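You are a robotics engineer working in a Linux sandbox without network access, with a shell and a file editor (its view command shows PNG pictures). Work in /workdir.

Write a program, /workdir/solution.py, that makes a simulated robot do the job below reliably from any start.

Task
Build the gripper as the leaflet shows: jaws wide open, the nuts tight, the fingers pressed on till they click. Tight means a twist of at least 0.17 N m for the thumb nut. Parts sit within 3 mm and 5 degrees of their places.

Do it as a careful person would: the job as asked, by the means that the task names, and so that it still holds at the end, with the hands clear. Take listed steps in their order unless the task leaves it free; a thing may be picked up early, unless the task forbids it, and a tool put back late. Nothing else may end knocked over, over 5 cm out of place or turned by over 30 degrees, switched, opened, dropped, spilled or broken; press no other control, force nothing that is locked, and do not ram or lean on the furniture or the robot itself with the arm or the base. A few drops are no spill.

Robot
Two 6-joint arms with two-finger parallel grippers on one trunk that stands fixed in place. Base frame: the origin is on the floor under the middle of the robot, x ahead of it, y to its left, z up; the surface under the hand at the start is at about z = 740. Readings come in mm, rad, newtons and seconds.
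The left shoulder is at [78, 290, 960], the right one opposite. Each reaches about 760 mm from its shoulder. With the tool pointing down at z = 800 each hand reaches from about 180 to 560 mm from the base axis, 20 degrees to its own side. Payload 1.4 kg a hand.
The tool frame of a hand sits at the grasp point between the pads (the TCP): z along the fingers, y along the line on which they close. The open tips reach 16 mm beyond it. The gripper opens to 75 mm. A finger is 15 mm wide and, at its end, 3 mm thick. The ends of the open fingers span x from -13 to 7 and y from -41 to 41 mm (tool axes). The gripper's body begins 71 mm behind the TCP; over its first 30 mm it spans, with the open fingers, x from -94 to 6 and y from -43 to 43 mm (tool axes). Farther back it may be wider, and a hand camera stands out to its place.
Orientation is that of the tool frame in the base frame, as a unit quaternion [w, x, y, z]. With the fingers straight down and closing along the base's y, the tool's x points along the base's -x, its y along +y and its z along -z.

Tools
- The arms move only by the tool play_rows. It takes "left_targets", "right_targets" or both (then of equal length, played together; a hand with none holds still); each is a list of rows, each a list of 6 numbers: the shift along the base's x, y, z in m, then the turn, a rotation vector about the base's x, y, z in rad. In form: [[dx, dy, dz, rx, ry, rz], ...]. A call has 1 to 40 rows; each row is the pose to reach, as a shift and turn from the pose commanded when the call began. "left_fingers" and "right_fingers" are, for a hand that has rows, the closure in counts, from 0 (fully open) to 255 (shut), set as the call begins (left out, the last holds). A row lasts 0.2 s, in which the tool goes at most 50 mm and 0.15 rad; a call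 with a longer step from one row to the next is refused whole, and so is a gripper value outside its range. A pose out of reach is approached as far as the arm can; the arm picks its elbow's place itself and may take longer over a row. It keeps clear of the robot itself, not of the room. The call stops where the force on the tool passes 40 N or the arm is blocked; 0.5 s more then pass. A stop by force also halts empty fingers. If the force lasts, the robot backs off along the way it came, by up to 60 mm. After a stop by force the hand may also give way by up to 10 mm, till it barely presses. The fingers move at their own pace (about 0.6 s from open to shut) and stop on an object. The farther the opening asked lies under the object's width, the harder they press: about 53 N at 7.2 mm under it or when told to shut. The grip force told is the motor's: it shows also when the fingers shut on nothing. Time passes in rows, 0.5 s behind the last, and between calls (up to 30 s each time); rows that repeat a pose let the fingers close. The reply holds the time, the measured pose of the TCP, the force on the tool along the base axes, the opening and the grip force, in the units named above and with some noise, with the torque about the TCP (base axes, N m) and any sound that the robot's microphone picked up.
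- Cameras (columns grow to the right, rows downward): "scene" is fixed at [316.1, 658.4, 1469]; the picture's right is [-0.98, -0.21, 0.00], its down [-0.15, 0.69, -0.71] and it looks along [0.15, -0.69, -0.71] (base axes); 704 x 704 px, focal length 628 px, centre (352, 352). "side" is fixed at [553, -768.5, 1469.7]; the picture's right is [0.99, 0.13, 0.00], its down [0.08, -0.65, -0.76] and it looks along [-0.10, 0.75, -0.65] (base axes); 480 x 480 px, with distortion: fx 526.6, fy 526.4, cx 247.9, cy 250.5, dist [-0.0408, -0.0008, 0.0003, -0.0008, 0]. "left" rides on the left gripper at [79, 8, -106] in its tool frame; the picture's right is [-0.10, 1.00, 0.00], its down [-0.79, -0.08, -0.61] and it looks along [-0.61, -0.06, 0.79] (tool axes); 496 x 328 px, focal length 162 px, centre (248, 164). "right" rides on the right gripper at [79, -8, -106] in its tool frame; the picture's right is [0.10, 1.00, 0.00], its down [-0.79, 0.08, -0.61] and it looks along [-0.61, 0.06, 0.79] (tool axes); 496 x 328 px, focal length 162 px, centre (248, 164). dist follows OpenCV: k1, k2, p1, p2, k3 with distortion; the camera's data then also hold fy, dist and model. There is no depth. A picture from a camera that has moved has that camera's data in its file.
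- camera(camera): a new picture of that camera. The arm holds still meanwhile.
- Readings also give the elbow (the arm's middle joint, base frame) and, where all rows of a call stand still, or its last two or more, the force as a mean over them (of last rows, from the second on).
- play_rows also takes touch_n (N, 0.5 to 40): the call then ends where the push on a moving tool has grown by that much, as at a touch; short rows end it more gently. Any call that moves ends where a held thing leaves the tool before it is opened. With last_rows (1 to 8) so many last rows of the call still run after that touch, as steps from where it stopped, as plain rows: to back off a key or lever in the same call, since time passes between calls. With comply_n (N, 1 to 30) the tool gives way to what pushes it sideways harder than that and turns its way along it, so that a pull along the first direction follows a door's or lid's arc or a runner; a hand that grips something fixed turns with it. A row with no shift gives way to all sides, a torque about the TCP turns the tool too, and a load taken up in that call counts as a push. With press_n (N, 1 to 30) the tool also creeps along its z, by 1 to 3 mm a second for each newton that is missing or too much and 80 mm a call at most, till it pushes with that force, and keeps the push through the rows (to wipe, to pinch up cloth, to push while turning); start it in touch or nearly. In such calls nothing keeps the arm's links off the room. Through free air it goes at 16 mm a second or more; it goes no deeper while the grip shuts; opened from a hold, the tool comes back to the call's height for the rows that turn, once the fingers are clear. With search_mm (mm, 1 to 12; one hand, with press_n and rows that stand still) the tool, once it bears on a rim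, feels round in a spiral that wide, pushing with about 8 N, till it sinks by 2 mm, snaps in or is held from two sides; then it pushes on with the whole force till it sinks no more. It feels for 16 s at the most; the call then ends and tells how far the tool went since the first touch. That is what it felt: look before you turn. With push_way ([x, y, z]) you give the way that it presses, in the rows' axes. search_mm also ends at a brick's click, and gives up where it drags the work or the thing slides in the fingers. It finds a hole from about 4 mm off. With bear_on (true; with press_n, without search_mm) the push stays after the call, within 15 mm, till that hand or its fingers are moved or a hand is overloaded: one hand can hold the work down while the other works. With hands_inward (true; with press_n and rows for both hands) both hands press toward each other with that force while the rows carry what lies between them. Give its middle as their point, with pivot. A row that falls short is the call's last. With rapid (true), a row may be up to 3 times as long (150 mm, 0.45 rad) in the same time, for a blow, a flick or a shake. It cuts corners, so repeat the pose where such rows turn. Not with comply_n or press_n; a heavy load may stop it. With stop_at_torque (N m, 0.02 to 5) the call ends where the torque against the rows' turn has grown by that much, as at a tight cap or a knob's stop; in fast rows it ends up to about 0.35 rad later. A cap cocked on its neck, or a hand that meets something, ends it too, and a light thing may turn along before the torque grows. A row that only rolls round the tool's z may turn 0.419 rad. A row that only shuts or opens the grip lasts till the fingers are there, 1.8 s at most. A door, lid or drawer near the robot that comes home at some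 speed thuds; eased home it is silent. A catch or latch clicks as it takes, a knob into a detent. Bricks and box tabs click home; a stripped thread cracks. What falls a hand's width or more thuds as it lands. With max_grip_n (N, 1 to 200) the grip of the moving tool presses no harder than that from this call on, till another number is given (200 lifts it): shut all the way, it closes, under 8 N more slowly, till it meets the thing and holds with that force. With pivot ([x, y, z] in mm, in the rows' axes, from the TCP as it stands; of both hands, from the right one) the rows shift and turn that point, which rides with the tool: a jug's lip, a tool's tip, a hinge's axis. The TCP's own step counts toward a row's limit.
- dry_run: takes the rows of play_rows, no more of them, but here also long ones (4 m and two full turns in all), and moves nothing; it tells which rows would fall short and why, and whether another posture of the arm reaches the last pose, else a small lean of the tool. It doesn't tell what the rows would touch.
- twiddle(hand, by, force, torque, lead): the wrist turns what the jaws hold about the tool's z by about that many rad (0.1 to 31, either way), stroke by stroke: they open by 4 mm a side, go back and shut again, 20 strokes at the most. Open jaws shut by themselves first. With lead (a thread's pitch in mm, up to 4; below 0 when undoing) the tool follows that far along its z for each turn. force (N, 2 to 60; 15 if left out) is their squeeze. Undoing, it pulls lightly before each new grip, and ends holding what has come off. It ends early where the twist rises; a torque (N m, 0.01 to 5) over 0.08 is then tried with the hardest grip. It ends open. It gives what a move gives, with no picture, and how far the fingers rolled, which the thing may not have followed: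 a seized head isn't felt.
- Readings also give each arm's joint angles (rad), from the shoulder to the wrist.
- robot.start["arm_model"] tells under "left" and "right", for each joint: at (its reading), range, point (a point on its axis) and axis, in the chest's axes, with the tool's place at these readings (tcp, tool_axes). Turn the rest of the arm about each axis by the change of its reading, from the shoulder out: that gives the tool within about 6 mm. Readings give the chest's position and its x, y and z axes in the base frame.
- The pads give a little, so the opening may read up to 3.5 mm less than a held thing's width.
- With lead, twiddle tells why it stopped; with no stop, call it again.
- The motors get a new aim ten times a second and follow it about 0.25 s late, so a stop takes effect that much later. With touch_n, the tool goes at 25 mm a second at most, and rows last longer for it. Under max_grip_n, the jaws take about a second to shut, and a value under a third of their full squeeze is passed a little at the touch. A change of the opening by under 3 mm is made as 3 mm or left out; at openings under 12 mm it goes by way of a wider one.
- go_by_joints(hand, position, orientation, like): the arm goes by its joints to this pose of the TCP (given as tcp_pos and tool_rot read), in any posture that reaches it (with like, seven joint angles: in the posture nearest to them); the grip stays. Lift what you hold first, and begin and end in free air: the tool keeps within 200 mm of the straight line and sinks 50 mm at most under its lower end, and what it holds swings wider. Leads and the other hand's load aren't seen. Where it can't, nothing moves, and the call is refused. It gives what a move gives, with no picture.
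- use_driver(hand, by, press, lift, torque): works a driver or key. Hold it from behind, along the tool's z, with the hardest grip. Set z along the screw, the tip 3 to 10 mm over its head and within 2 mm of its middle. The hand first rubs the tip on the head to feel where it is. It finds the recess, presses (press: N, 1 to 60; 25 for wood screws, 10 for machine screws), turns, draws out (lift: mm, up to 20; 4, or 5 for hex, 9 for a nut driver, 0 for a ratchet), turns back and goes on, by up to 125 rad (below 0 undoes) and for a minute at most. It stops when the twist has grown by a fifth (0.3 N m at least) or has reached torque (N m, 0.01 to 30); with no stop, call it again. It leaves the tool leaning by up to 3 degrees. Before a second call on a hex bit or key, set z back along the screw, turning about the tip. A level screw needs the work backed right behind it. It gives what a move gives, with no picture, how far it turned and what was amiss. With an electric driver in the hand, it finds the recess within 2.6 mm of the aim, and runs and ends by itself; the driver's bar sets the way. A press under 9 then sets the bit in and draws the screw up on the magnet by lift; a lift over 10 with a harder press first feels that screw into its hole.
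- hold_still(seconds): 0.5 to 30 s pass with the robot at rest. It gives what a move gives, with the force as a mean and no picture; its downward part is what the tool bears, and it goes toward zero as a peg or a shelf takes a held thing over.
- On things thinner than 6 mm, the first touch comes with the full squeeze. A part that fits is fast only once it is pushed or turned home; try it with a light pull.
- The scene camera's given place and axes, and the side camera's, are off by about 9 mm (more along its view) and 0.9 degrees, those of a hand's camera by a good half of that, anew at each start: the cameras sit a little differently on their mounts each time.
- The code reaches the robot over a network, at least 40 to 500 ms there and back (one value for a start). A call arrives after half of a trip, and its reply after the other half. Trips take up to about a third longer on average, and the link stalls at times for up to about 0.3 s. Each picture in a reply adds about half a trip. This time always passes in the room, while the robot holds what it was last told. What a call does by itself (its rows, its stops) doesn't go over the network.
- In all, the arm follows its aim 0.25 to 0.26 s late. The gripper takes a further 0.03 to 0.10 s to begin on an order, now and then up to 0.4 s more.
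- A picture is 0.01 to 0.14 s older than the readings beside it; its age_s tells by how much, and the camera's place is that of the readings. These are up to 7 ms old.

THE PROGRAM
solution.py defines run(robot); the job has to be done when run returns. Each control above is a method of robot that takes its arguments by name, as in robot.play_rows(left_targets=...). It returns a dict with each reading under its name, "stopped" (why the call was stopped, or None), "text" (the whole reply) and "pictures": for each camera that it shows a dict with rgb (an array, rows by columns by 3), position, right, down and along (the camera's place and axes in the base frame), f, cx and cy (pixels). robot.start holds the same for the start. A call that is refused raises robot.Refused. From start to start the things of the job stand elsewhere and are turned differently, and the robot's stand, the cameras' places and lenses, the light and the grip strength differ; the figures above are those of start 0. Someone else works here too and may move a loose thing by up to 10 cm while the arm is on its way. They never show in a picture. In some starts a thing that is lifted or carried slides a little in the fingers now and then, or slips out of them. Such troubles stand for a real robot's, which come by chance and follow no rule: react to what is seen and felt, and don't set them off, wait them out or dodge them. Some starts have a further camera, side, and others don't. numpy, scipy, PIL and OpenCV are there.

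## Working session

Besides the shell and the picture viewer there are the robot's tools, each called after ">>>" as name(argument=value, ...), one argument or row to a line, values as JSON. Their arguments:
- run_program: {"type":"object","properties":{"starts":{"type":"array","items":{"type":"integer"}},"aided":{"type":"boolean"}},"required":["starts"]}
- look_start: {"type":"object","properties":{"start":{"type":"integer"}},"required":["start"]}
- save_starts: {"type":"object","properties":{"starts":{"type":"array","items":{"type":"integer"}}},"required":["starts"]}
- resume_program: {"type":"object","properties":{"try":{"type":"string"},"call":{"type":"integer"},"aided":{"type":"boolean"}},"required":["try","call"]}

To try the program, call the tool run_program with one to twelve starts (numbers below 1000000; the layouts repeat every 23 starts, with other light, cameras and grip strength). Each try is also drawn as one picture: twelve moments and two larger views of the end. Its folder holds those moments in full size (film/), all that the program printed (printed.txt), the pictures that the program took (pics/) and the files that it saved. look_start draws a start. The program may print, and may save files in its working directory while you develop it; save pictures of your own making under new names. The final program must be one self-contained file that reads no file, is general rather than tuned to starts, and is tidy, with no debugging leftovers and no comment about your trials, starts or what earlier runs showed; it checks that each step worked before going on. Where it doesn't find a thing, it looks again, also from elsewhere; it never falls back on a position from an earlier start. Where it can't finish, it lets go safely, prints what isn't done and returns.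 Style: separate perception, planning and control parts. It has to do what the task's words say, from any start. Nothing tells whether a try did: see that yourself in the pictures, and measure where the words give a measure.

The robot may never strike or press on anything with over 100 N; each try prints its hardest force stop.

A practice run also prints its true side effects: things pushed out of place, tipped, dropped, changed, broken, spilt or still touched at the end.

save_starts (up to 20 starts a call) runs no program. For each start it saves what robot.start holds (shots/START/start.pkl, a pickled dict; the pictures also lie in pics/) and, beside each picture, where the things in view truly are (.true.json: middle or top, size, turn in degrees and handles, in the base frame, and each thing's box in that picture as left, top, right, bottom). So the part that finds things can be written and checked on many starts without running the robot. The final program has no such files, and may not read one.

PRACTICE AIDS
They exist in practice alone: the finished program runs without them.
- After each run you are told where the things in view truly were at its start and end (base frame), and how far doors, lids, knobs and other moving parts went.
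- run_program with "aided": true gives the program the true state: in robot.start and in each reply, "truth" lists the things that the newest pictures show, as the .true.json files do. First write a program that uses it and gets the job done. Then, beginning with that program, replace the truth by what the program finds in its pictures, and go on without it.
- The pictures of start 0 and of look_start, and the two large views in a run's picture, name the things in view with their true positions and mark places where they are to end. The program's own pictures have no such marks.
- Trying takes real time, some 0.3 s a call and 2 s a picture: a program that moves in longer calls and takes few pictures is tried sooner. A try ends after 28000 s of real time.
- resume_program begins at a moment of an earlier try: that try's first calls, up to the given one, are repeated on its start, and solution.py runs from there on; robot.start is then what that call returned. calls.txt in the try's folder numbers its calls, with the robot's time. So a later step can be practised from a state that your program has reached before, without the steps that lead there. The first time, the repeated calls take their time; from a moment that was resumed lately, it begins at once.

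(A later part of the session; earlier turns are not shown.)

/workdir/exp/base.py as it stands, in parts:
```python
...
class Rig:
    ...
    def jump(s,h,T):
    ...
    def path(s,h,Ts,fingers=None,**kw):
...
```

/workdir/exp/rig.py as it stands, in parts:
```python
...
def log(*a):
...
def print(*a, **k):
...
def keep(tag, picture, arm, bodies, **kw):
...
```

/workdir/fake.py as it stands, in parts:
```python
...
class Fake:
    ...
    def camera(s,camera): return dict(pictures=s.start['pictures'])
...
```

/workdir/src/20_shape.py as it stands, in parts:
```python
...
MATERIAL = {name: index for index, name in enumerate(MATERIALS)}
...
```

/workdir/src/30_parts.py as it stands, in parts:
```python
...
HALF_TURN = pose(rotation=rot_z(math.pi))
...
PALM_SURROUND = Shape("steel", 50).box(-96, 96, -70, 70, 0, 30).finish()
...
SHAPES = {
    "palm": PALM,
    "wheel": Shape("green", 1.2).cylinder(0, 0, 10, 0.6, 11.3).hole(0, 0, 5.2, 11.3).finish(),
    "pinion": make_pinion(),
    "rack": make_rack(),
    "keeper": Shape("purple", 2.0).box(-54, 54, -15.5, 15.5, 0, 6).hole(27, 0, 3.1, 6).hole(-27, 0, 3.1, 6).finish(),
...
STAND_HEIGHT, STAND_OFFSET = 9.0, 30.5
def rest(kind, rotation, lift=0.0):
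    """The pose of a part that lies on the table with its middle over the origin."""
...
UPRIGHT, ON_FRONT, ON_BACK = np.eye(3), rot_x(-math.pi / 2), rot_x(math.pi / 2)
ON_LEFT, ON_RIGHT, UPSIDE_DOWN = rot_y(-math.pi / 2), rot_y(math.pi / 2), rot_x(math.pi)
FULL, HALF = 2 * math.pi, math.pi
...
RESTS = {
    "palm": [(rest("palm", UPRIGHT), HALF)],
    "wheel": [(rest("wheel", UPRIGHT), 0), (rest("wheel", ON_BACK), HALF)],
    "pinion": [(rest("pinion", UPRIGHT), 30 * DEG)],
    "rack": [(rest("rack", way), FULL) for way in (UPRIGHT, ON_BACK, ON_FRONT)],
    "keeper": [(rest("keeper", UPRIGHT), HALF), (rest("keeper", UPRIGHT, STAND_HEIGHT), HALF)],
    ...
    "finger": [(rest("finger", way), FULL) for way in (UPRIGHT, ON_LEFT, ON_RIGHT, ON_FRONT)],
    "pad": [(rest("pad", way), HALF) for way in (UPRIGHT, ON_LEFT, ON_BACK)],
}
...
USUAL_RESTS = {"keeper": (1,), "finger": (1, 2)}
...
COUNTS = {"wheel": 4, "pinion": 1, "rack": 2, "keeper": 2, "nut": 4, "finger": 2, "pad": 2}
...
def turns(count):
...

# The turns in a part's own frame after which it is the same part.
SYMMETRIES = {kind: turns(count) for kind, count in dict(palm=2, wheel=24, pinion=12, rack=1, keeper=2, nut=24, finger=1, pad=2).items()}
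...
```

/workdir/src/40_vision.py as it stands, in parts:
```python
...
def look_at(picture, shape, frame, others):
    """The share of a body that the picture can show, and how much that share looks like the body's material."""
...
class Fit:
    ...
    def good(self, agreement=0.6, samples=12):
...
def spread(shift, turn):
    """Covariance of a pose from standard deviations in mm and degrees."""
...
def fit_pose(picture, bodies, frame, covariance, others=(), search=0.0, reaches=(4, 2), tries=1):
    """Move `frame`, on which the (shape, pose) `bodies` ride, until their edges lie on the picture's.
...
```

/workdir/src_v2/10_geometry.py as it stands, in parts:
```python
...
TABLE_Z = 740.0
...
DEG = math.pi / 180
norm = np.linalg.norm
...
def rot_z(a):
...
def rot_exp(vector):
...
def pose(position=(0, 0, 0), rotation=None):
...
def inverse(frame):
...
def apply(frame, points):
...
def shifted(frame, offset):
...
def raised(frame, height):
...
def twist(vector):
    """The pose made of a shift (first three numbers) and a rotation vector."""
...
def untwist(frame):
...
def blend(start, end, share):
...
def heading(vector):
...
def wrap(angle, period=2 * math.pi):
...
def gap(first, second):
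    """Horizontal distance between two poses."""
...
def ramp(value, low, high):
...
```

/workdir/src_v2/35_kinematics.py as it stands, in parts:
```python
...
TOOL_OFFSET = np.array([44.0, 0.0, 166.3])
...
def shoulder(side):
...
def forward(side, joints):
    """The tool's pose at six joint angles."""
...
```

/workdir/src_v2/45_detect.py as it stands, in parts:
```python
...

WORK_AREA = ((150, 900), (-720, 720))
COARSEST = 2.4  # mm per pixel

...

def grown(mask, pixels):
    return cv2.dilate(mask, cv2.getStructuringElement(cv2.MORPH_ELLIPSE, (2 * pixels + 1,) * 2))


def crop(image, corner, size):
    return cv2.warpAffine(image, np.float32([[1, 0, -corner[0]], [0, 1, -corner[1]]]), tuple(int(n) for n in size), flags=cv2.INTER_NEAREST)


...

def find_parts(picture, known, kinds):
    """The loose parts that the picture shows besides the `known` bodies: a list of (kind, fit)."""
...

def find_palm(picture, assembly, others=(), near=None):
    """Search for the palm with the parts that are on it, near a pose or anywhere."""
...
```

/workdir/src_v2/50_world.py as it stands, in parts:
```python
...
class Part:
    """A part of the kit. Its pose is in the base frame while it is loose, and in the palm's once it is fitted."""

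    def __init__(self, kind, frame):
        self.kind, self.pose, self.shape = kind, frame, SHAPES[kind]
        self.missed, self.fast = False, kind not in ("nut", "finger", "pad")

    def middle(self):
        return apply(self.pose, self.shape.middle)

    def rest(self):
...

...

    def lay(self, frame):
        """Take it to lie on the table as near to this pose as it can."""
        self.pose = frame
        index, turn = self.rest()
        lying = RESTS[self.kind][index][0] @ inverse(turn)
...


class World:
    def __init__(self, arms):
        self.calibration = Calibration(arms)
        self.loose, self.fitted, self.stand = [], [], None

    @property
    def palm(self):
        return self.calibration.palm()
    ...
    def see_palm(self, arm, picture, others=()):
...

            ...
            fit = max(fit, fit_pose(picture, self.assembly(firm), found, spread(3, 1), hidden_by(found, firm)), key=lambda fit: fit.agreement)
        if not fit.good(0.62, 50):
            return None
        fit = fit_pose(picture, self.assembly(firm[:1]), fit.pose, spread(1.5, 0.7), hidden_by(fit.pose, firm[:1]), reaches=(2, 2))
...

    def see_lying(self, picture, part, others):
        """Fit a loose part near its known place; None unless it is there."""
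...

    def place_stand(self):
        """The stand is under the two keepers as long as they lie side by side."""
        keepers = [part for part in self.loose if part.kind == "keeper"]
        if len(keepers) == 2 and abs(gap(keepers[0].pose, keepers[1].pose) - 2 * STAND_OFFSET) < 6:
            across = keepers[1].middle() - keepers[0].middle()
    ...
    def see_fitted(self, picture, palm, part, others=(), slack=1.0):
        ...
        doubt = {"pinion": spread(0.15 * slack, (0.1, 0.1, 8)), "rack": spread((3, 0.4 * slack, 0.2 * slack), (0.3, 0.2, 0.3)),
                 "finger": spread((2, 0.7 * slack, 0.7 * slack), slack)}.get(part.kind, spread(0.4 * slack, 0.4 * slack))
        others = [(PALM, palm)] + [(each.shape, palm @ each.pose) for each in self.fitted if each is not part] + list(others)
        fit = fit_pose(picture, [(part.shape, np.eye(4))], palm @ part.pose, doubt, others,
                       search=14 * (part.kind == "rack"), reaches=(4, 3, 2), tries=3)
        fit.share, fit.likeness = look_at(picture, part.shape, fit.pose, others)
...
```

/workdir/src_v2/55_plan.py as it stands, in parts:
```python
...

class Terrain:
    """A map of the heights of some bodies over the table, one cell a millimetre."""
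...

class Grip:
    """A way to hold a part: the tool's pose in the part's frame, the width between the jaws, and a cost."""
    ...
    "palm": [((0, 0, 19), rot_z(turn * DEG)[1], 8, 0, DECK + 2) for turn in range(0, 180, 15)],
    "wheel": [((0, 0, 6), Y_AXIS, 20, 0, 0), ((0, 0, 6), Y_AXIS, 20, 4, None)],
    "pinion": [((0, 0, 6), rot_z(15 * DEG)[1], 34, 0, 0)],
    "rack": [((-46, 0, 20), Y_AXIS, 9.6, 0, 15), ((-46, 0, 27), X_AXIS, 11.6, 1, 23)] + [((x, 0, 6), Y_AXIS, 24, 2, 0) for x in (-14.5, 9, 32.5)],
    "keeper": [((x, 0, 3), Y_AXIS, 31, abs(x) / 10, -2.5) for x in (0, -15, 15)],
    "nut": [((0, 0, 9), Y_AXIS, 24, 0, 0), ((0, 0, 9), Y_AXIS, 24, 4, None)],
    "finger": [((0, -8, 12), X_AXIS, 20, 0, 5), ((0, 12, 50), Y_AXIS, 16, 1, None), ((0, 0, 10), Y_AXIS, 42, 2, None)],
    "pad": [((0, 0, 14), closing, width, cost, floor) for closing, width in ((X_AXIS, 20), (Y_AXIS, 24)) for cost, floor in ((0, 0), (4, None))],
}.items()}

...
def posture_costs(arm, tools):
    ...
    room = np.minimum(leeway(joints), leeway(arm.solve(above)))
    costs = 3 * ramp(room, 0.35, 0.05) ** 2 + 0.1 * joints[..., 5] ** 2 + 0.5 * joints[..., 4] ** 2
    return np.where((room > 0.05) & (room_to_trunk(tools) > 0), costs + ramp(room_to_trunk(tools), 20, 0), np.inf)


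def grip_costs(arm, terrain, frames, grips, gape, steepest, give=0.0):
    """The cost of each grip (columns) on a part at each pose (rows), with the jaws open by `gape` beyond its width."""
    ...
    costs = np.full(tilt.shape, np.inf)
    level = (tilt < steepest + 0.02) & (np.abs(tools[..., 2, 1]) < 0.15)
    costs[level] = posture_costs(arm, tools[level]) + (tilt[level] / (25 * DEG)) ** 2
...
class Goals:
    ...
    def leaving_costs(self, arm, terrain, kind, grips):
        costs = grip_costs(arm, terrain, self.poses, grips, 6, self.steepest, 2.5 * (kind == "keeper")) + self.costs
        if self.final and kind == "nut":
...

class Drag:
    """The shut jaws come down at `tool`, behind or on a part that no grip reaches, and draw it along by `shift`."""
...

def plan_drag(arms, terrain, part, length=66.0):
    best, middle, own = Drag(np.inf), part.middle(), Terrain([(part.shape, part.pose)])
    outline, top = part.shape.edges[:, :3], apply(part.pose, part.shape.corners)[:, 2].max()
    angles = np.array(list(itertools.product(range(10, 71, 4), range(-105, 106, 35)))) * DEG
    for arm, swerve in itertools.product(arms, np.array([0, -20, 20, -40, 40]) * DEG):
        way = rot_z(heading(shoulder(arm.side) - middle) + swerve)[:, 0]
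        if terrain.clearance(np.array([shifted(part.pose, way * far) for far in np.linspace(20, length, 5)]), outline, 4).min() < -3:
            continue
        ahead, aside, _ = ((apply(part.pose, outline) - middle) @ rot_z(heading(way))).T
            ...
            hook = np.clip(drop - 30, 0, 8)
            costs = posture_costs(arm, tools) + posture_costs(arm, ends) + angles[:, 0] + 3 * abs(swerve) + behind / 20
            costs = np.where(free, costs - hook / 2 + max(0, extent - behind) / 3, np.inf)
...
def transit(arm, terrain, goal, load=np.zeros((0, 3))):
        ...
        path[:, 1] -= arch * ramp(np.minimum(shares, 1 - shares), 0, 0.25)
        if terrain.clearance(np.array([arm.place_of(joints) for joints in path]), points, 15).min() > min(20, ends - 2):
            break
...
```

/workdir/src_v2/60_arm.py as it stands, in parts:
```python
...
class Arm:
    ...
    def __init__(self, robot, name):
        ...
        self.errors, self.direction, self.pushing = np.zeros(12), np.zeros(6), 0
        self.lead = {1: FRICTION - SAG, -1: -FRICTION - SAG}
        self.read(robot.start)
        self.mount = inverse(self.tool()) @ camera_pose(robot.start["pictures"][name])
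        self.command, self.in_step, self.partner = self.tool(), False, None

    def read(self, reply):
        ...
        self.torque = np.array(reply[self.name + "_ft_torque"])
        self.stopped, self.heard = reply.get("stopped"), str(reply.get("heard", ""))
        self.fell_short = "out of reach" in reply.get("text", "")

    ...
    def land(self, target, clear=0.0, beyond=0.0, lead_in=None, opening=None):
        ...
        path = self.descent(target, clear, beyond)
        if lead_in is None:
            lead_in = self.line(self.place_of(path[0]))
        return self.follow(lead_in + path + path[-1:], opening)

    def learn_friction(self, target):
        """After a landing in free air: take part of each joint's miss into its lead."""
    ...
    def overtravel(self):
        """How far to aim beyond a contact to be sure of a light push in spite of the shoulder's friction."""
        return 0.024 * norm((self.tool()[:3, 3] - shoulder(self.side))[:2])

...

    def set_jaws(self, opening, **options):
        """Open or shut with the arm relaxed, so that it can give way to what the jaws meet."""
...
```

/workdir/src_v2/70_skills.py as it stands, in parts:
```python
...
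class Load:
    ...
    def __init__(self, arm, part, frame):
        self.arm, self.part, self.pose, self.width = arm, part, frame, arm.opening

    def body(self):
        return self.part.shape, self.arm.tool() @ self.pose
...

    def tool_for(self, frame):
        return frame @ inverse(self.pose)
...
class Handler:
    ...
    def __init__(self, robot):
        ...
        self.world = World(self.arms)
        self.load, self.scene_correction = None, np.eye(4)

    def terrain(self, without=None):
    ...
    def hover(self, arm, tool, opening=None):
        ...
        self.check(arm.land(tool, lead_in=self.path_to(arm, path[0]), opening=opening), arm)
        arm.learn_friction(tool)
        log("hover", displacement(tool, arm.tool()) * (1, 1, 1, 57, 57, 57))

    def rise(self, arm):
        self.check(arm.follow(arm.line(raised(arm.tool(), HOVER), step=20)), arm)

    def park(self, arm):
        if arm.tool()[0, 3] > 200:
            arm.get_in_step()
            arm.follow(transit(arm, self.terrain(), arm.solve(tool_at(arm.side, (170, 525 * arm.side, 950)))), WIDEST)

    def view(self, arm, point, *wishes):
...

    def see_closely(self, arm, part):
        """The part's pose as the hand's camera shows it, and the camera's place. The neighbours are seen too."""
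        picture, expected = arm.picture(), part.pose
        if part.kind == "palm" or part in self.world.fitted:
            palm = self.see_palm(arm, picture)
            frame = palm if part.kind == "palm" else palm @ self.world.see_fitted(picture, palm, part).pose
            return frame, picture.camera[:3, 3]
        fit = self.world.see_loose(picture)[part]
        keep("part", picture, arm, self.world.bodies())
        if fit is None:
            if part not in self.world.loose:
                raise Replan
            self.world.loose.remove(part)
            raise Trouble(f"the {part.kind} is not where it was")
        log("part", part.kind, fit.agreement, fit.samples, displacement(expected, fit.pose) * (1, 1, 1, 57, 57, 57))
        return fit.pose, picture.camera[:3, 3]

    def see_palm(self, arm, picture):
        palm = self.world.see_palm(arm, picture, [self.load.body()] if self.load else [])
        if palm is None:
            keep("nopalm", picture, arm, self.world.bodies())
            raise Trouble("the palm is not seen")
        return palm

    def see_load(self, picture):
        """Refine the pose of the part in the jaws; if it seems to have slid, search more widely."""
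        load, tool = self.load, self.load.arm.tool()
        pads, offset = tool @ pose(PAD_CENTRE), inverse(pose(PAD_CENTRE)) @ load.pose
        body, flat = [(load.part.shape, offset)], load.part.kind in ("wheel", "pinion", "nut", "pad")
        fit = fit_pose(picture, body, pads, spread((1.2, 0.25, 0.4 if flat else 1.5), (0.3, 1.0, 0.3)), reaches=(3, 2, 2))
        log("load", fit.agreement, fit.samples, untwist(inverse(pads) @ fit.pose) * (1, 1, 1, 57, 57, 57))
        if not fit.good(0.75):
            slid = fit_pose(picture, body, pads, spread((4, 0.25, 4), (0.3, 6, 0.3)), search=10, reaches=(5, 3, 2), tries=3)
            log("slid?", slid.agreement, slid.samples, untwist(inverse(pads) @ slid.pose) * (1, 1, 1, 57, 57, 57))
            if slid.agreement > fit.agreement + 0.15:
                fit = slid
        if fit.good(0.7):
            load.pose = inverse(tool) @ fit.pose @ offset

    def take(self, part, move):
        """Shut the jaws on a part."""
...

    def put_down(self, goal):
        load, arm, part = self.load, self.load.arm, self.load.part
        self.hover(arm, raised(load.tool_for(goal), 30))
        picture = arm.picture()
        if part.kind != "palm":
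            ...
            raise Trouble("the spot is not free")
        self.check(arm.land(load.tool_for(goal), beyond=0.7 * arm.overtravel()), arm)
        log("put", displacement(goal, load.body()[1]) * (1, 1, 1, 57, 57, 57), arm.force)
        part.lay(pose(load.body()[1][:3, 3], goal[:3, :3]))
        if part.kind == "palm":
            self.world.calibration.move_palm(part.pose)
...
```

```bash
cd /workdir; python3 - <<'EOF'
import re
def sub(f,a,b,n=1):
    s=open('src/'+f).read(); assert s.count(a)>=1,(f,a); 
    assert n!=1 or s.count(a)==1,(f,a,s.count(a))
    open('src/'+f,'w').write(s.replace(a,b))
def cut(f,start,end):
    s=open('src/'+f).read(); i=s.index(start); j=s.index(end,i); open('src/'+f,'w').write(s[:i]+s[j:]); return s[i:j]

# --- Terrain and grown move to the shapes section
terrain=cut('55_plan.py','class Terrain:','class Grip:')
grown=cut('45_detect.py','def grown(','def crop(')
open('src/20_shape.py','a').write(grown+terrain)

# --- parts
sub('30_parts.py','''    "pad": [(rest("pad", way), HALF) for way in (UPRIGHT, ON_LEFT, ON_BACK)],''','''    "pad": [(rest("pad", way), HALF) for way in (UPRIGHT, ON_LEFT, ON_BACK, UPSIDE_DOWN)],''')
sub('30_parts.py','''# The turns in a part's own frame after''','''def flipped(kind):
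    """The pose, in a part's frame, of the same part turned upside down."""
    return pose((0, 0, SHAPES[kind].high[2]), UPSIDE_DOWN)


# The turns in a part's own frame after''')

# --- detection
sub('45_detect.py','WORK_AREA = ((150, 900), (-720, 720))\nCOARSEST = 2.4  # mm per pixel','''WORK_AREA = ((165, 900), (-720, 720))
COARSEST = 2.4  # mm per pixel
# The colour by which each kind of part is spotted, and the other materials that can pass for a colour.
COLOURS = {kind: "yellow" if kind == "nut" else SHAPES[kind].material for kind in COUNTS}
LOOK_ALIKES = {"yellow": ("brass",), "orange": ("brass",), "dark": ("gripper", "steel")}''')
old=cut('45_detect.py','def find_parts(','def find_palm(')
sub('45_detect.py','def find_palm(','''def headings(period):
    return np.arange(0, period - 0.01, (15 if period > 1 else 7.5) * DEG) if period else [0]


def match_lying(picture, open_area, known, kinds, blob, habit):
    """The kind and the fit of the part that explains a blob best; `habit` favours the rests in which the kit is laid out."""
    (place, pixels, radius), guesses, fits = blob, [], []
    for kind in kinds:
        for index, (lying, period) in enumerate(RESTS[kind]):
            slid = [slide(picture, open_area, [(SHAPES[kind], np.eye(4))], pose((*place[:2], 0), rot_z(turn)) @ lying, radius)
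                    for turn in headings(period)]
            guesses += [(score, kind, index, frame) for score, frame in sorted(slid, key=lambda guess: -guess[0])[:2]]
    guesses.sort(key=lambda guess: -guess[0])
    for score, kind, index, frame in guesses[:6]:
        if score > max(0.2 * pixels, 0.6 * guesses[0][0]):
            doubt = on_table(frame, 6, 2.5, 0.7, 8 if RESTS[kind][index][1] else 0.01)
            fit = fit_pose(picture, [(SHAPES[kind], np.eye(4))], frame, doubt, known, reaches=(4, 3, 2))
            fits.append((fit.agreement + 0.3 * score / guesses[0][0] + habit[kind] * (index in USUAL_RESTS.get(kind, (0,))), kind, fit))
    return max(fits, key=lambda entry: entry[0])[1:] if fits else (None, None)


def find_parts(picture, known, kinds, habit):
    """The parts that the picture shows on the table besides the `known` bodies: a list of (kind, fit)."""
    found = []
    open_area = np.float32(grown(paint(picture, known + picture.hand), 2) == 0)
    for colour in dict.fromkeys(COLOURS[kind] for kind in kinds):
        tried = []
        while patches := [blob for blob in blobs(picture, colour, open_area, 130, 2600 if colour == "dark" else 9000)
                          if all(norm(blob[0] - place) > 4 for place in tried)]:
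            tried.append(patches[0][0])
            kind, fit = match_lying(picture, open_area, known, [kind for kind in kinds if COLOURS[kind] == colour], patches[0], habit)
            if fit and fit.good(0.75 if colour == "dark" else 0.55):
                body = [(SHAPES[kind], fit.pose)]
                if look_at(picture, *body[0], ())[0] > 0.7 and stands_on_table(picture, body):
                    found.append((kind, fit))
                    open_area *= grown(paint(picture, body), 2) == 0
    return found


def perches(kind, terrain, eye, place):
    """Poses, level or leaning, in which a part could be borne by what lies on the line of sight to a place."""
    shape, leans = SHAPES[kind], [np.eye(3)] + [rot_exp(0.45 * turn[:3, 0]) for turn in turns(6)]
    heights = TABLE_Z + np.arange(100, -1, -2.0)
    frames = np.array([pose(eye + (place - eye) * (z - eye[2]) / (place[2] - eye[2])) for z in heights])
    for (lying, period), lean in itertools.product(RESTS[kind], leans):
        for turn in headings(period):
            frames[:, :3, :3] = lean @ rot_z(turn) @ lying[:3, :3]
            free = terrain.clearance(frames, shape.edges[::3, :3] - shape.middle, 0) > -3
            for frame in frames[:-1][free[:-1] & ~free[1:]][-2:]:
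                yield frame @ pose(-shape.middle)


def find_perched(picture, known, kind, barred):
    """Search for a part that lies on or against the `known` bodies, away from the `barred` places."""
    shape, colour, terrain, fits = SHAPES[kind], COLOURS[kind], Terrain(known), []
    alike = np.isin(paint(picture, known), [MATERIAL[name] for name in (colour, *LOOK_ALIKES.get(colour, ()))])
    open_area = np.float32(grown(np.uint8(alike) + paint(picture, picture.hand), 2) == 0)
    for place, pixels, radius in blobs(picture, colour, open_area, 100, 14000)[:4]:
        guesses = [slide(picture, open_area, [(shape, np.eye(4))], frame, radius) for frame in perches(kind, terrain, picture.camera[:3, 3], place)]
        for score, frame in sorted(guesses, key=lambda guess: -guess[0])[:10]:
            if score > 0.2 * pixels:
                fit = fit_pose(picture, [(shape, np.eye(4))], frame, on_table(frame, 5, 5, 12, 8), known, reaches=(5, 4, 3, 2, 2))
                share, likeness = look_at(picture, shape, fit.pose, known)
                afloat = abs(terrain.clearance(fit.pose[None], shape.edges[:, :3], 0)[0])
                if fit.good(0.7, 20) and share > 0.5 and likeness > 0.45 and all(gap(fit.pose, at) > 20 for at in barred):
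                    fits.append((fit.agreement + 0.3 * score / pixels + 0.2 * fit.detail - afloat / 60, fit))
    return max(fits, key=lambda entry: entry[0])[1] if fits else None


def find_palm(''')
EOF
python3 -c "import sys;print(sys.version)"; tail -35 src/20_shape.py | head -12; cat t33.py | head -60; cat t36.py t37.py
```

```text
3.13.15 (main, Aug  5 2026, 12:25:43) [GCC 15.3.0]
        depth[rows], material[rows], owner[rows] = hit[closer], kind[closer], index
        normal[rows] = facing[closer] @ frame[:3, :3].T
    return depth, material, normal, owner


def grown(mask, pixels):
    return cv2.dilate(mask, cv2.getStructuringElement(cv2.MORPH_ELLIPSE, (2 * pixels + 1,) * 2))


class Terrain:
    """A map of the heights of some bodies over the table, one cell a millimetre."""

# offline planner walk-through on saved layouts
from dev import *
import time,fake
def tilt(T): return round(math.degrees(math.acos(-T[2,2]*.99999)))
for i in map(int,sys.argv[1:]):
    r=fake.Fake(i);arms=[Arm(r,n) for n in SIDES];W=World(arms);t0=time.time();out=[]
    for k,p in pickle.load(open(f'v/lay{i}.pkl','rb')):
        if k=='palm': W.calibration.move_palm(p)
        else: W.loose.append(Part(k,p if k!='keeper' else raised(p,749-p[2,3])))
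    for p in W.loose: p.pose=p.rest()[1]
    K=[p for p in W.loose if p.kind=='keeper'];W.stand=pose((*(K[0].pose[:2,3]+K[1].pose[:2,3])/2,740),K[0].pose[:3,:3])
    palm=Part('palm',W.palm)
    for n,(site,blk) in enumerate(sites(W)):
        if gap(site,W.palm)<1: out.append('stay');break
        T=Terrain([b for b in W.bodies(palm) if not any(b[1] is p.pose for p in blk)])
        m=best_move(arms,T,palm,Goals([site,site@HALF_TURN]))
        if m:
            out.append(f'site#{n}{site[:2,3]}{heading(site[:,0])/DEG:.0f} {m.arm.name[0]}{tilt(m.start@m.grip.tool)}')
            for p in blk:
                mm=best_move(arms,Terrain(W.bodies(p)),p,Goals(resting_places(Terrain(W.bodies(p)+[(PALM,site)]),p.kind,[p.rest()[0]]).reshape(-1,4,4)))
                out.append('~'+p.kind[:3]+('' if mm else 'FAIL'))
                if mm: p.pose=mm.goal
            W.calibration.move_palm(site);break
    for kind in COUNTS:
        n=0
        while W.open_places(kind) and n<14:
            n+=1;seats=[W.palm@s for s in W.open_places(kind)];move=None
            parts=sorted((p for p in W.loose if p.kind==kind),key=lambda p:min(norm(p.middle()-shoulder(s)) for s in(1,-1))-1000*getattr(p,'relayed',0))
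            for part in parts:
                T=Terrain(W.bodies(part))
                for goals in stages(arms,T,kind,seats):
                    move=best_move(arms,T,part,goals)
                    if move: break
                if move: break
            if not move:
                if not parts: out.append('none '+kind);break
                part=parts[0];d=plan_drag(arms,Terrain(W.bodies(part)),part)
                if not d:
                    T=Terrain(W.bodies(part));out.append(f'NO {kind} {part.middle()} stages {len(list(stages(arms,T,kind,seats)))} {[s[:2,3] for s in seats]}');break
                tip=apply(d.tool,JAW_TIP);out.append(f'DRAG{kind[:3]}[t{tilt(d.tool)} r{d.arm.solve(d.tool)[5]/DEG:.0f} b{norm((tip-part.middle())[:2]):.0f} z{tip[2]-740:.0f}]');part.pose=shifted(part.pose,d.shift*.9);continue
            out.append(f"{kind[0]}{'' if goals.final else '>'}{move.arm.name[0].upper()}{tilt(move.start@move.grip.tool)}"+('' if goals.final else f'/{tilt(move.goal@move.grip.tool)}'))
            if goals.final: W.loose.remove(part);part.pose=inverse(W.palm)@move.goal;W.fitted.append(part)
            else: part.pose=move.goal;part.relayed=1
    print(i,' '.join(out),'%.0fs'%(time.time()-t0),flush=True)
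from dev import *
NAME={'wheel':'guide wheel','pinion':'pinion','rack':'toothed rack','keeper':'keeper strip','nut':'thumb nut','finger':'gripper finger','pad':'finger pad'}
for r in ('018_start0','018_start3','018_start7','018_start22'):
    S=shots(r);print(r)
    for i,s in enumerate(S.S):
        if s['tag']!='both': continue
        k,f=s['bodies'][-1];seen=s['seen']
        tp=[t for t in s['truth'] if t['name']=='gripper palm']
        if not tp: continue
        tp=tp[0];P=pose((*tp['centre'][:2],740),rot_z(tp['yaw']*DEG))
        if P[:3,0]@seen[:3,0]<0: P=P@HALF_TURN
        mid=apply(inverse(seen)@f,SHAPES[k].middle)
        c=[(norm(apply(inverse(P),t['centre'])-mid),t) for t in s['truth'] if t['name']==NAME[k]]
        d,t=min(c,key=lambda x:x[0])
        if d>25 or k not in sys.argv[1:]: continue
        rel=inverse(seen)@f
        e=mid-apply(inverse(P),t['centre']);tool=s['hand'][2]
        print(i,round(s['time']),k,'seen',mid,'err(tool axes)',tool[:3,:3].T@seen[:3,:3]@e,'tilt seen',round(math.degrees(math.acos(min(1,rel[2,2])))),'true',t['tilt'])
from dev import *
ims=[];L=[]
for r,I in (('018_start0',(85,86,92,94,104,115)),('018_start3',(56,58,101,104,107)),('018_start7',(71,72,76,81,90)),('018_start22',(61,62,79,86,106,107,108,116))):
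    S=shots(r)
    for i in I:
        s=S[i];p=s['pic']
        if s['tag'] not in('both','load'): print(r,i,s['tag']);continue
        sh,f=s['B'][-1];c=p.project(apply(f,sh.middle)).astype(int)
        ims.append(cv2.resize(bright(p.rgb[c[1]-32:c[1]+32,c[0]-32:c[0]+32],.7),None,fx=4,fy=4,interpolation=cv2.INTER_CUBIC));L.append(f'{r[9:]} {i}')
sheet(ims,6,labels=L)
```

```bash
cd /workdir; cat > ed.py <<'EOF'
def sub(f,a,b,n=1):
    s=open('/workdir/src/'+f).read(); assert s.count(a)>=1,(f,a)
    assert n!=1 or s.count(a)==1,(f,a,s.count(a))
    open('/workdir/src/'+f,'w').write(s.replace(a,b))
def cut(f,start,end,new=''):
    s=open('/workdir/src/'+f).read(); i=s.index(start); j=s.index(end,i) if end else len(s); open('/workdir/src/'+f,'w').write(s[:i]+new+s[j:]); return s[i:j]
EOF
python3 - <<'EOF'
from ed import *
W='50_world.py'
sub(W,'''    """A part of the kit. Its pose is in the base frame while it is loose, and in the palm's once it is fitted."""

    def __init__(self, kind, frame):
        self.kind, self.pose, self.shape = kind, frame, SHAPES[kind]
        self.missed, self.fast = False, kind not in ("nut", "finger", "pad")
''','''    """A part of the kit. Its pose is in the base frame while it is loose, and in the palm's once it is fitted."""

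    def __init__(self, kind, frame, perched=False):
        self.kind, self.pose, self.shape = kind, frame, SHAPES[kind]
        self.perched = perched  # it lies on or against something
        self.missed = False  # the last picture of its place did not show it
        self.fast = kind not in ("nut", "finger", "pad")  # once fitted, it needs no more pressing or turning
        self.efforts = 0  # strokes or pushes that it has had at its place
''')
sub(W,'''        self.pose = frame
        index, turn = self.rest()''','''        self.pose, self.perched = frame, False
        index, turn = self.rest()''')
sub(W,'''        self.loose, self.fitted, self.stand = [], [], None
''','''        self.loose, self.fitted, self.stand = [], [], None
        self.strayed = set()  # kinds of which a part has fallen, so that it may lie any way up
        self.phantoms = []  # poses at which a perched part was found and then not confirmed
''')
sub(W,'''        if not fit.good(0.62, 50):
            return None''','''        if not fit.good(0.55 if gap(fit.pose, palm) < 6 else 0.62, 50):
            return None''')
cut(W,'    def see_lying(','    def place_stand(','''    def lay(self, part, frame):
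        """Take a loose part to lie near this pose: on the table or, if it is a keeper, on the stand's rails."""
        part.lay(frame)
        if part.kind == "keeper" and self.stand is not None:
            local = inverse(self.stand) @ part.pose
            if abs(local[0, 3]) < 18 and abs(local[1, 3]) < 48 and abs(wrap(heading(local[:, 0]), HALF)) < 0.4:
                part.pose[2, 3] = TABLE_Z + STAND_HEIGHT
        return part

    def see_lying(self, picture, part, others):
        """Fit a loose part near its known place; None unless it is there."""
        index, _ = part.rest()
        scale = picture.f / max(apply(inverse(picture.camera), part.middle())[2], 1)
        others = self.bodies(part) + list(others)
        if scale < (0.7 if part.perched else 1 / COARSEST) or look_at(picture, part.shape, part.pose, others)[0] < 0.5:
            return None
        doubt = on_table(part.pose, 10, 5 if part.kind == "keeper" else 2, 0.5, 8 if RESTS[part.kind][index][1] else 0.01)
        if part.perched:
            doubt = on_table(part.pose, 6, 5, 8, 8)
        fit = fit_pose(picture, [(part.shape, np.eye(4))], part.pose, doubt, others, search=min(24, 22 * scale), reaches=(6, 4, 2), tries=3)
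        likeness = look_at(picture, part.shape, fit.pose, others)[1]
        part.missed = not fit.good(0.6) or likeness < 0.3
        if part.missed:
            log("missed", part.kind, part.middle(), fit.agreement, fit.samples, likeness)
            if likeness < 0.15 and scale > 0.6:
                self.forget(part)
            return None
        if part.perched:
            part.pose = fit.pose
        else:
            self.lay(part, fit.pose)
        return fit

    def forget(self, part):
        if part in self.loose:
            self.loose.remove(part)
            self.phantoms += [part.pose] * part.perched

    def known_bodies(self):
        return [body for body in self.bodies() if not any(part.missed and body[1] is part.pose for part in self.loose)]

    def known(self, kind):
        return sum(part.kind == kind and not part.missed for part in self.loose + self.fitted)

    def see_loose(self, picture, others=()):
        """Bring the loose parts up to date with a picture. Gives the fits of the known parts that it shows."""
        fits = {part: self.see_lying(picture, part, others) for part in list(self.loose)}
        habit = {kind: 0.03 if kind in self.strayed else 0.15 for kind in COUNTS}
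        for kinds in ([kind for kind in COUNTS if kind != "pad"], ["pad"]):
            for kind, fit in find_parts(picture, self.known_bodies() + [(PALM_SURROUND, self.palm)] + list(others), kinds, habit):
                self.add(self.lay(Part(kind, fit.pose), fit.pose), fits)
            self.place_stand()
        return fits

    def see_perched(self, picture, kind):
        fit = find_perched(picture, self.known_bodies(), kind, self.phantoms[-3:])
        if fit:
            log("perched", kind, fit.agreement, fit.samples, fit.detail, fit.pose[2, :3])
            self.add(Part(kind, fit.pose, perched=True), {})

    def add(self, new, fits):
        """Take in a part that was found; it replaces one of its kind that cannot be where it was thought to be."""
        kin = [part for part in self.loose if part.kind == new.kind]
        complete = len(kin) + sum(part.kind == new.kind for part in self.fitted) >= COUNTS[new.kind]
        doubtful = [part for part in kin if not fits.get(part) and (gap(part.pose, new.pose) < 30 or complete and part.missed)]
        log("found", new.kind, new.rest()[0], new.middle(), len(doubtful))
        if doubtful:
            self.loose.remove(min(doubtful, key=lambda part: gap(part.pose, new.pose)))
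        self.loose.append(new)

''')
sub(W,'''        keepers = [part for part in self.loose if part.kind == "keeper"]
''','''        keepers = [part for part in self.loose if part.kind == "keeper" and not part.perched]
''')
sub(W,'''                 "finger": spread((2, 0.7 * slack, 0.7 * slack), slack)}.get(part.kind, spread(0.4 * slack, 0.4 * slack))''',
'''                 "finger": spread((2, 0.7 * slack, 0.7 * slack), slack), "nut": spread((0.4, 0.4, 0.8 * slack), 0.4 * slack),
                 "pad": spread((0.8, 0.8, 1.3 * slack), 0.4 * slack)}.get(part.kind, spread(0.4 * slack, 0.4 * slack))''')
sub(W,'''search=14 * (part.kind == "rack"),''','''search={"rack": 14, "pad": 12}.get(part.kind, 0),''')

P='55_plan.py'
sub(P,'''    "wheel": [((0, 0, 6), Y_AXIS, 20, 0, 0), ((0, 0, 6), Y_AXIS, 20, 4, None)],
    "pinion": [((0, 0, 6), rot_z(15 * DEG)[1], 34, 0, 0)],''','''    "wheel": [((0, 0, 6), Y_AXIS, 20, cost, floor) for cost, floor in ((0, 0), (4, None), (7, 5))],
    "pinion": [((0, 0, 6), rot_z(15 * DEG)[1], 34, cost, floor) for cost, floor in ((0, 0), (7, 5))],''')
sub(P,'''    "keeper": [((x, 0, 3), Y_AXIS, 31, abs(x) / 10, -2.5) for x in (0, -15, 15)],
    "nut": [((0, 0, 9), Y_AXIS, 24, 0, 0), ((0, 0, 9), Y_AXIS, 24, 4, None)],''','''    "keeper": [((x, 0, 3), Y_AXIS, 31, cost + abs(x) / 10, floor) for x in (0, -15, 15) for cost, floor in ((0, -2.5), (3, 0))],
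    "nut": [((0, 0, 9), Y_AXIS, 24, cost, floor) for cost, floor in ((0, 0), (4, None), (7, 6))],''')
sub(P,'''for cost, floor in ((0, 0), (4, None))],
}.items()}''','''for cost, floor in ((0, 0), (4, None), (3, 13))],
}.items()}''')
sub(P,'''    costs = 3 * ramp(room, 0.35, 0.05) ** 2 + 0.1 * joints[..., 5] ** 2 + 0.5 * joints[..., 4] ** 2
''','''    costs = 3 * ramp(room, 0.35, 0.05) ** 2 + 4 * ramp(joints[..., 2], 2.3, 2.7) + 0.5 * joints[..., 4] ** 2 + 0.1 * joints[..., 5] ** 2
    for failed in arm.shunned:
        away = tools[..., :3, :] - failed[:3]
        costs += 6 * ((norm(away[..., 3], axis=-1) < 25) & (norm(away[..., :3], axis=(-2, -1)) < 0.5))
''')
sub(P,'''(np.abs(tools[..., 2, 1]) < 0.15)''','''(np.abs(tools[..., 2, 1]) < 0.6)''')
sub(P,'''def grip_costs(arm, terrain, frames, grips, gape, steepest, give=0.0):''','''def grip_costs(arm, terrain, frames, grips, gape, steepest, give=0.0):''')
sub(P,'''grips, 6, self.steepest, 2.5 * (kind == "keeper")) + self.costs''','''grips, 6, self.steepest, 2.5 * (self.final and kind == "keeper")) + self.costs''')
sub(P,'''class Drag:''','''def plan_move(arms, terrain, part, seats):
    """The next move on the part's way to one of the seats, and whether it ends there. An awkward move is weighed against a detour."""
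    best, final, least = None, False, np.inf
    for detours, goals in enumerate(stages(arms, terrain, part.kind, seats)):
        move = best_move(arms, terrain, part, goals)
        if move and move.cost + 6 * detours < least:
            best, final, least = move, goals.final, move.cost + 6 * detours
        if least < 11 + 6 * detours:
            break
    return best, final


class Drag:''')
sub(P,'''def plan_drag(arms, terrain, part, length=66.0):
    best, middle, own = Drag(np.inf), part.middle(), Terrain([(part.shape, part.pose)])
''','''def plan_drag(arms, terrain, part):
    """A far part is drawn towards a shoulder; one that is hemmed in is pushed a short way to any side."""
    best, middle, own = Drag(np.inf), part.middle(), Terrain([(part.shape, part.pose)])
    far = min(norm((middle - shoulder(arm.side))[:2]) for arm in arms) > 560
    length, widest = (66.0, 40) if far else (36.0, 160)
''')
sub(P,'''    for arm, swerve in itertools.product(arms, np.array([0, -20, 20, -40, 40]) * DEG):
        way = rot_z(heading(shoulder(arm.side) - middle) + swerve)[:, 0]
        if terrain.clearance(np.array([shifted(part.pose, way * far) for far in np.linspace(20, length, 5)]), outline, 4).min() < -3:
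            continue''','''    for arm, swerve in itertools.product(arms, np.arange(-widest, widest + 1, 20) * DEG):
        way = rot_z(heading(shoulder(arm.side) - middle) + swerve)[:, 0]
        course = np.array([shifted(part.pose, way * share * length) for share in np.linspace(0.4, 1, 5)])
        if (middle + way * length)[0] < 240 or terrain.clearance(course, outline, 2).min() < -3:
            continue''')
sub(P,'''range(10, 71, 4), range(-105, 106, 35)''','''range(2, 71, 4), range(-105, 106, 35)''')
sub(P,'''angles[:, 0] + 3 * abs(swerve) + behind / 20''','''angles[:, 0] + (3 if far else 0.5) * abs(swerve) + behind / 20''')
sub(P,'min(20, ends - 2)','min(30, ends - 2)')

A='60_arm.py'
sub(A,'''        self.lead = {1: FRICTION - SAG, -1: -FRICTION - SAG}
''','''        self.lead = {1: FRICTION - SAG, -1: -FRICTION - SAG}
        self.shunned = []  # tool poses at which a step has failed
        self.clicks = 0
''')
sub(A,'''        self.stopped, self.heard = reply.get("stopped"), str(reply.get("heard", ""))
''','''        self.stopped = reply.get("stopped")
        self.clicks += any(sound in str(reply.get("heard", "")) for sound in ("snap", "click"))
''')
sub(A,'''        if lead_in is None:
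            lead_in = self.line(self.place_of(path[0]))
''','''        if lead_in is None:
            lift = max(0, target[2, 3] + clear - self.tool()[2, 3])
            above = raised(self.tool(), lift)
            lead_in = self.line(above, step=12) * int(lift > 2) + self.line(self.place_of(path[0]), above)
''')
sub(A,'''        return 0.024 * norm((self.tool()[:3, 3] - shoulder(self.side))[:2])''','''        return 0.02 * norm(apply(self.tool(), -TOOL_OFFSET) - shoulder(self.side))''')
cut(A,'    def set_jaws(',None,'''    def relax(self):
        """Bring the command back to where the arm rests; a sudden change would make the hand jump."""
        if self.pushing > 9:
            self.push(4)
        self.pushing = 0
        return self.play([blend(self.command, forward(self.side, self.joints - SAG), share) for share in (0.25, 0.5, 0.75, 1)])

    def set_jaws(self, opening, **options):
        return self.play([self.command] * 3, opening, **options)


''')
EOF
```

```text
(no output)
```

```bash
cd /workdir; python3 - <<'EOF'
from ed import *
sub('55_plan.py','2.5 * (self.final and kind == "keeper")','2.5 * (kind == "keeper")')
W='50_world.py'
sub(W,'''                self.add(self.lay(Part(kind, fit.pose), fit.pose), fits)
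''','''                part = self.lay(Part(kind, fit.pose), fit.pose)
                self.add(part, [each for each in fits if fits[each]])
                fits[part] = fit
''')
sub(W,'self.add(Part(kind, fit.pose, perched=True), {})','self.add(Part(kind, fit.pose, perched=True), [part for part in self.loose if not part.missed])')
sub(W,'def add(self, new, fits):','def add(self, new, confirmed):')
sub(W,'if not fits.get(part) and (gap','if part not in confirmed and (gap')

S='70_skills.py'
sub(S,'''        self.arm, self.part, self.pose, self.width = arm, part, frame, arm.opening
''','''        self.arm, self.part, self.pose, self.width = arm, part, frame, arm.opening
        self.has_slid = False
''')
sub(S,'''        self.load, self.scene_correction = None, np.eye(4)
''','''        self.load, self.scene_correction, self.palm_misses = None, np.eye(4), 0
''')
sub(S,'''        arm.learn_friction(tool)
        log("hover", displacement(tool, arm.tool()) * (1, 1, 1, 57, 57, 57))
''','''        log("hover", displacement(tool, arm.tool()) * (1, 1, 1, 57, 57, 57))
        if norm(displacement(tool, arm.tool())[:3]) > 10:
            raise Trouble("the hand did not get where it was sent")
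        arm.learn_friction(tool)
''')
sub(S,'''        if arm.tool()[0, 3] > 200:
            arm.get_in_step()
            arm.follow(transit(arm, self.terrain(), arm.solve(tool_at(arm.side, (170, 525 * arm.side, 950)))), WIDEST)
''','''        for _ in range(3):
            if arm.tool()[0, 3] > 200:
                arm.get_in_step()
                arm.follow(transit(arm, self.terrain(), arm.solve(tool_at(arm.side, (170, 525 * arm.side, 950)))), WIDEST)
''')
cut(S,'    def see_closely(','    def put_down(','''    def see_closely(self, arm, part):
        """The part's pose as the hand's camera shows it, and the camera's place. The neighbours are seen too."""
        picture, expected = arm.picture(), part.pose
        if part.kind == "palm" or part in self.world.fitted:
            palm = self.see_palm(arm, picture)
            frame = palm if part.kind == "palm" else palm @ self.world.see_fitted(picture, palm, part).pose
            return frame, picture.camera[:3, 3]
        if part.perched and gap(part.pose, self.world.palm) < 130:
            self.world.see_palm(arm, picture, [(part.shape, part.pose)])
        fit = self.world.see_loose(picture)[part]
        keep("part", picture, arm, self.world.bodies())
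        if fit is None:
            self.world.forget(part)
            if any(each.kind == part.kind and gap(each.pose, expected) < 30 for each in self.world.loose):
                raise Replan
            raise Trouble(f"the {part.kind} is not where it was")
        log("part", part.kind, fit.agreement, fit.samples, fit.detail, displacement(expected, fit.pose) * (1, 1, 1, 57, 57, 57))
        return fit.pose, picture.camera[:3, 3]

    def see_palm(self, arm, picture):
        palm = self.world.see_palm(arm, picture, [self.load.body()] if self.load else [])
        self.palm_misses = 0 if palm is not None else self.palm_misses + 1
        if palm is None:
            keep("nopalm", picture, arm, self.world.bodies())
            raise Trouble("the palm is not seen")
        return palm

    def see_load(self, picture):
        """Refine the pose of the part in the jaws; if it seems to have slid, search more widely."""
        load, tool = self.load, self.load.arm.tool()
        pads, offset = tool @ pose(PAD_CENTRE), inverse(pose(PAD_CENTRE)) @ load.pose
        body, small = [(load.part.shape, offset)], load.part.kind in ("wheel", "pinion", "nut", "pad")
        fit = fit_pose(picture, body, pads, spread((1.2, 0.25, 0.4 if small else 1.5), (0.3, 1.0, 0.3)), reaches=(3, 2, 2))
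        log("load", fit.agreement, fit.samples, fit.detail, untwist(inverse(pads) @ fit.pose) * (1, 1, 1, 57, 57, 57))
        if not fit.good(0.75):
            doubt = spread((4, 0.25, 5), (0.3, 2 if small and not load.part.perched else 7, 0.3))
            slid = fit_pose(picture, body, pads, doubt, search=12, reaches=(5, 3, 2), tries=3)
            change = untwist(inverse(pads) @ slid.pose)
            log("slid?", slid.agreement, slid.samples, change * (1, 1, 1, 57, 57, 57))
            if slid.good(max(0.78, fit.agreement + 0.15)):
                fit, load.has_slid = slid, norm(change[:3]) > 4 or norm(change[3:]) > 4 * DEG
        if fit.good(0.7):
            load.pose = inverse(tool) @ fit.pose @ offset

    def surround(self, arm, part, grip, frame, eye):
        """Bring the open jaws around a part. Gives its pose: where the tips meet the table, that tells its depth better than the picture."""
        lowest = apply(frame @ grip.tool, JAW_POINTS)[:, 2].min() - frame[2, 3] + (part.pose[2, 3] - TABLE_Z if part in self.world.loose else np.inf)
        touches, drift = lowest < 2.5, np.zeros(3)
        for _ in range(4):
            target = frame @ grip.tool
            self.check(arm.land(shifted(target, -drift), clear=14, beyond=arm.overtravel() * touches, opening=grip.width + 14), arm)
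            miss = displacement(target, arm.tool())[:3]
            drift += 0.6 * np.clip(miss, -3, 3) * (1, 1, not touches)
            if touches and abs(miss[2] + lowest) < 7:
                sight = apply(frame, part.shape.middle) - eye
                frame = shifted(frame, sight * (miss[2] + lowest) / sight[2])
            off = target[:3, :3].T @ displacement(frame @ grip.tool, arm.tool())[:3]
            log("landed", miss, off, arm.force)
            if abs(off[1]) < 3 and norm(off[::2]) < 2.2:
                break
        if norm(off) > 7:
            raise Trouble(f"the jaws did not get around the {part.kind}")
        return frame

    def take(self, part, move):
        """Shut the jaws on a part."""
        arm, grip = move.arm, move.grip
        loose = part in self.world.loose
        if loose:
            part.pose = move.start
        arm.shunned.append(move.start @ grip.tool)
        self.hover(arm, raised(move.start @ grip.tool, HOVER), WIDEST)
        frame, eye = self.see_closely(arm, part)
        if part.kind == "palm" and frame[:3, 0] @ move.start[:3, 0] < 0:
            frame = frame @ HALF_TURN
        if gap(frame, move.start) > 25 or loose and np.isinf(grip_costs(arm, self.terrain(part), [part.pose], [grip], 12, TABLE_TILT, 1 + 2 * part.perched)):
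            arm.shunned.pop()
            raise Replan
        frame = self.surround(arm, part, grip, frame, eye)
        offset = untwist(inverse(frame @ grip.tool) @ arm.tool()) * (1, 0, 1, 0, 1, 0)
        arm.set_jaws(0, max_grip_n=200)
        log("closed", arm.opening, grip.width)
        if abs(arm.opening + PAD_GIVE - grip.width) > 3 + 3 * part.perched:
            raise Trouble(f"the jaws did not shut on the {part.kind} as they should")
        arm.shunned.pop()
        self.load = Load(arm, part, inverse(grip.tool @ twist(offset)))
        if loose:
            self.world.loose.remove(part)

    def let_go(self):
        load, self.load = self.load, None
        load.arm.relax()
        load.arm.set_jaws(load.width + 9)
        self.rise(load.arm)

''')
sub(S,'''        self.hover(arm, raised(load.tool_for(goal), 30))
''','''        self.hover(arm, raised(load.tool_for(goal), 35))
''')
sub(S,'''        self.check(arm.land(load.tool_for(goal), beyond=0.7 * arm.overtravel()), arm)
        log("put", displacement(goal, load.body()[1]) * (1, 1, 1, 57, 57, 57), arm.force)
        part.lay(pose(load.body()[1][:3, 3], goal[:3, :3]))
''','''        target = load.tool_for(goal)
        if load.has_slid and not np.isfinite(grip_costs(arm, self.terrain(), [goal], [load.grip()], 6, TABLE_TILT, 2.5)):
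            load.has_slid = False
            raise Trouble(f"the {part.kind} has slid in the jaws")
        self.check(arm.land(target, beyond=0.7 * arm.overtravel()), arm)
        log("put", displacement(goal, load.body()[1]) * (1, 1, 1, 57, 57, 57), arm.force)
        part.lay(pose(load.body()[1][:3, 3], goal[:3, :3]))
''')
sub(S,'''    def tool_for(self, frame):''','''    def grip(self):
        return Grip(inverse(self.pose), self.width + PAD_GIVE, 0)

    def tool_for(self, frame):''')
EOF
```

```text
(no output)
```

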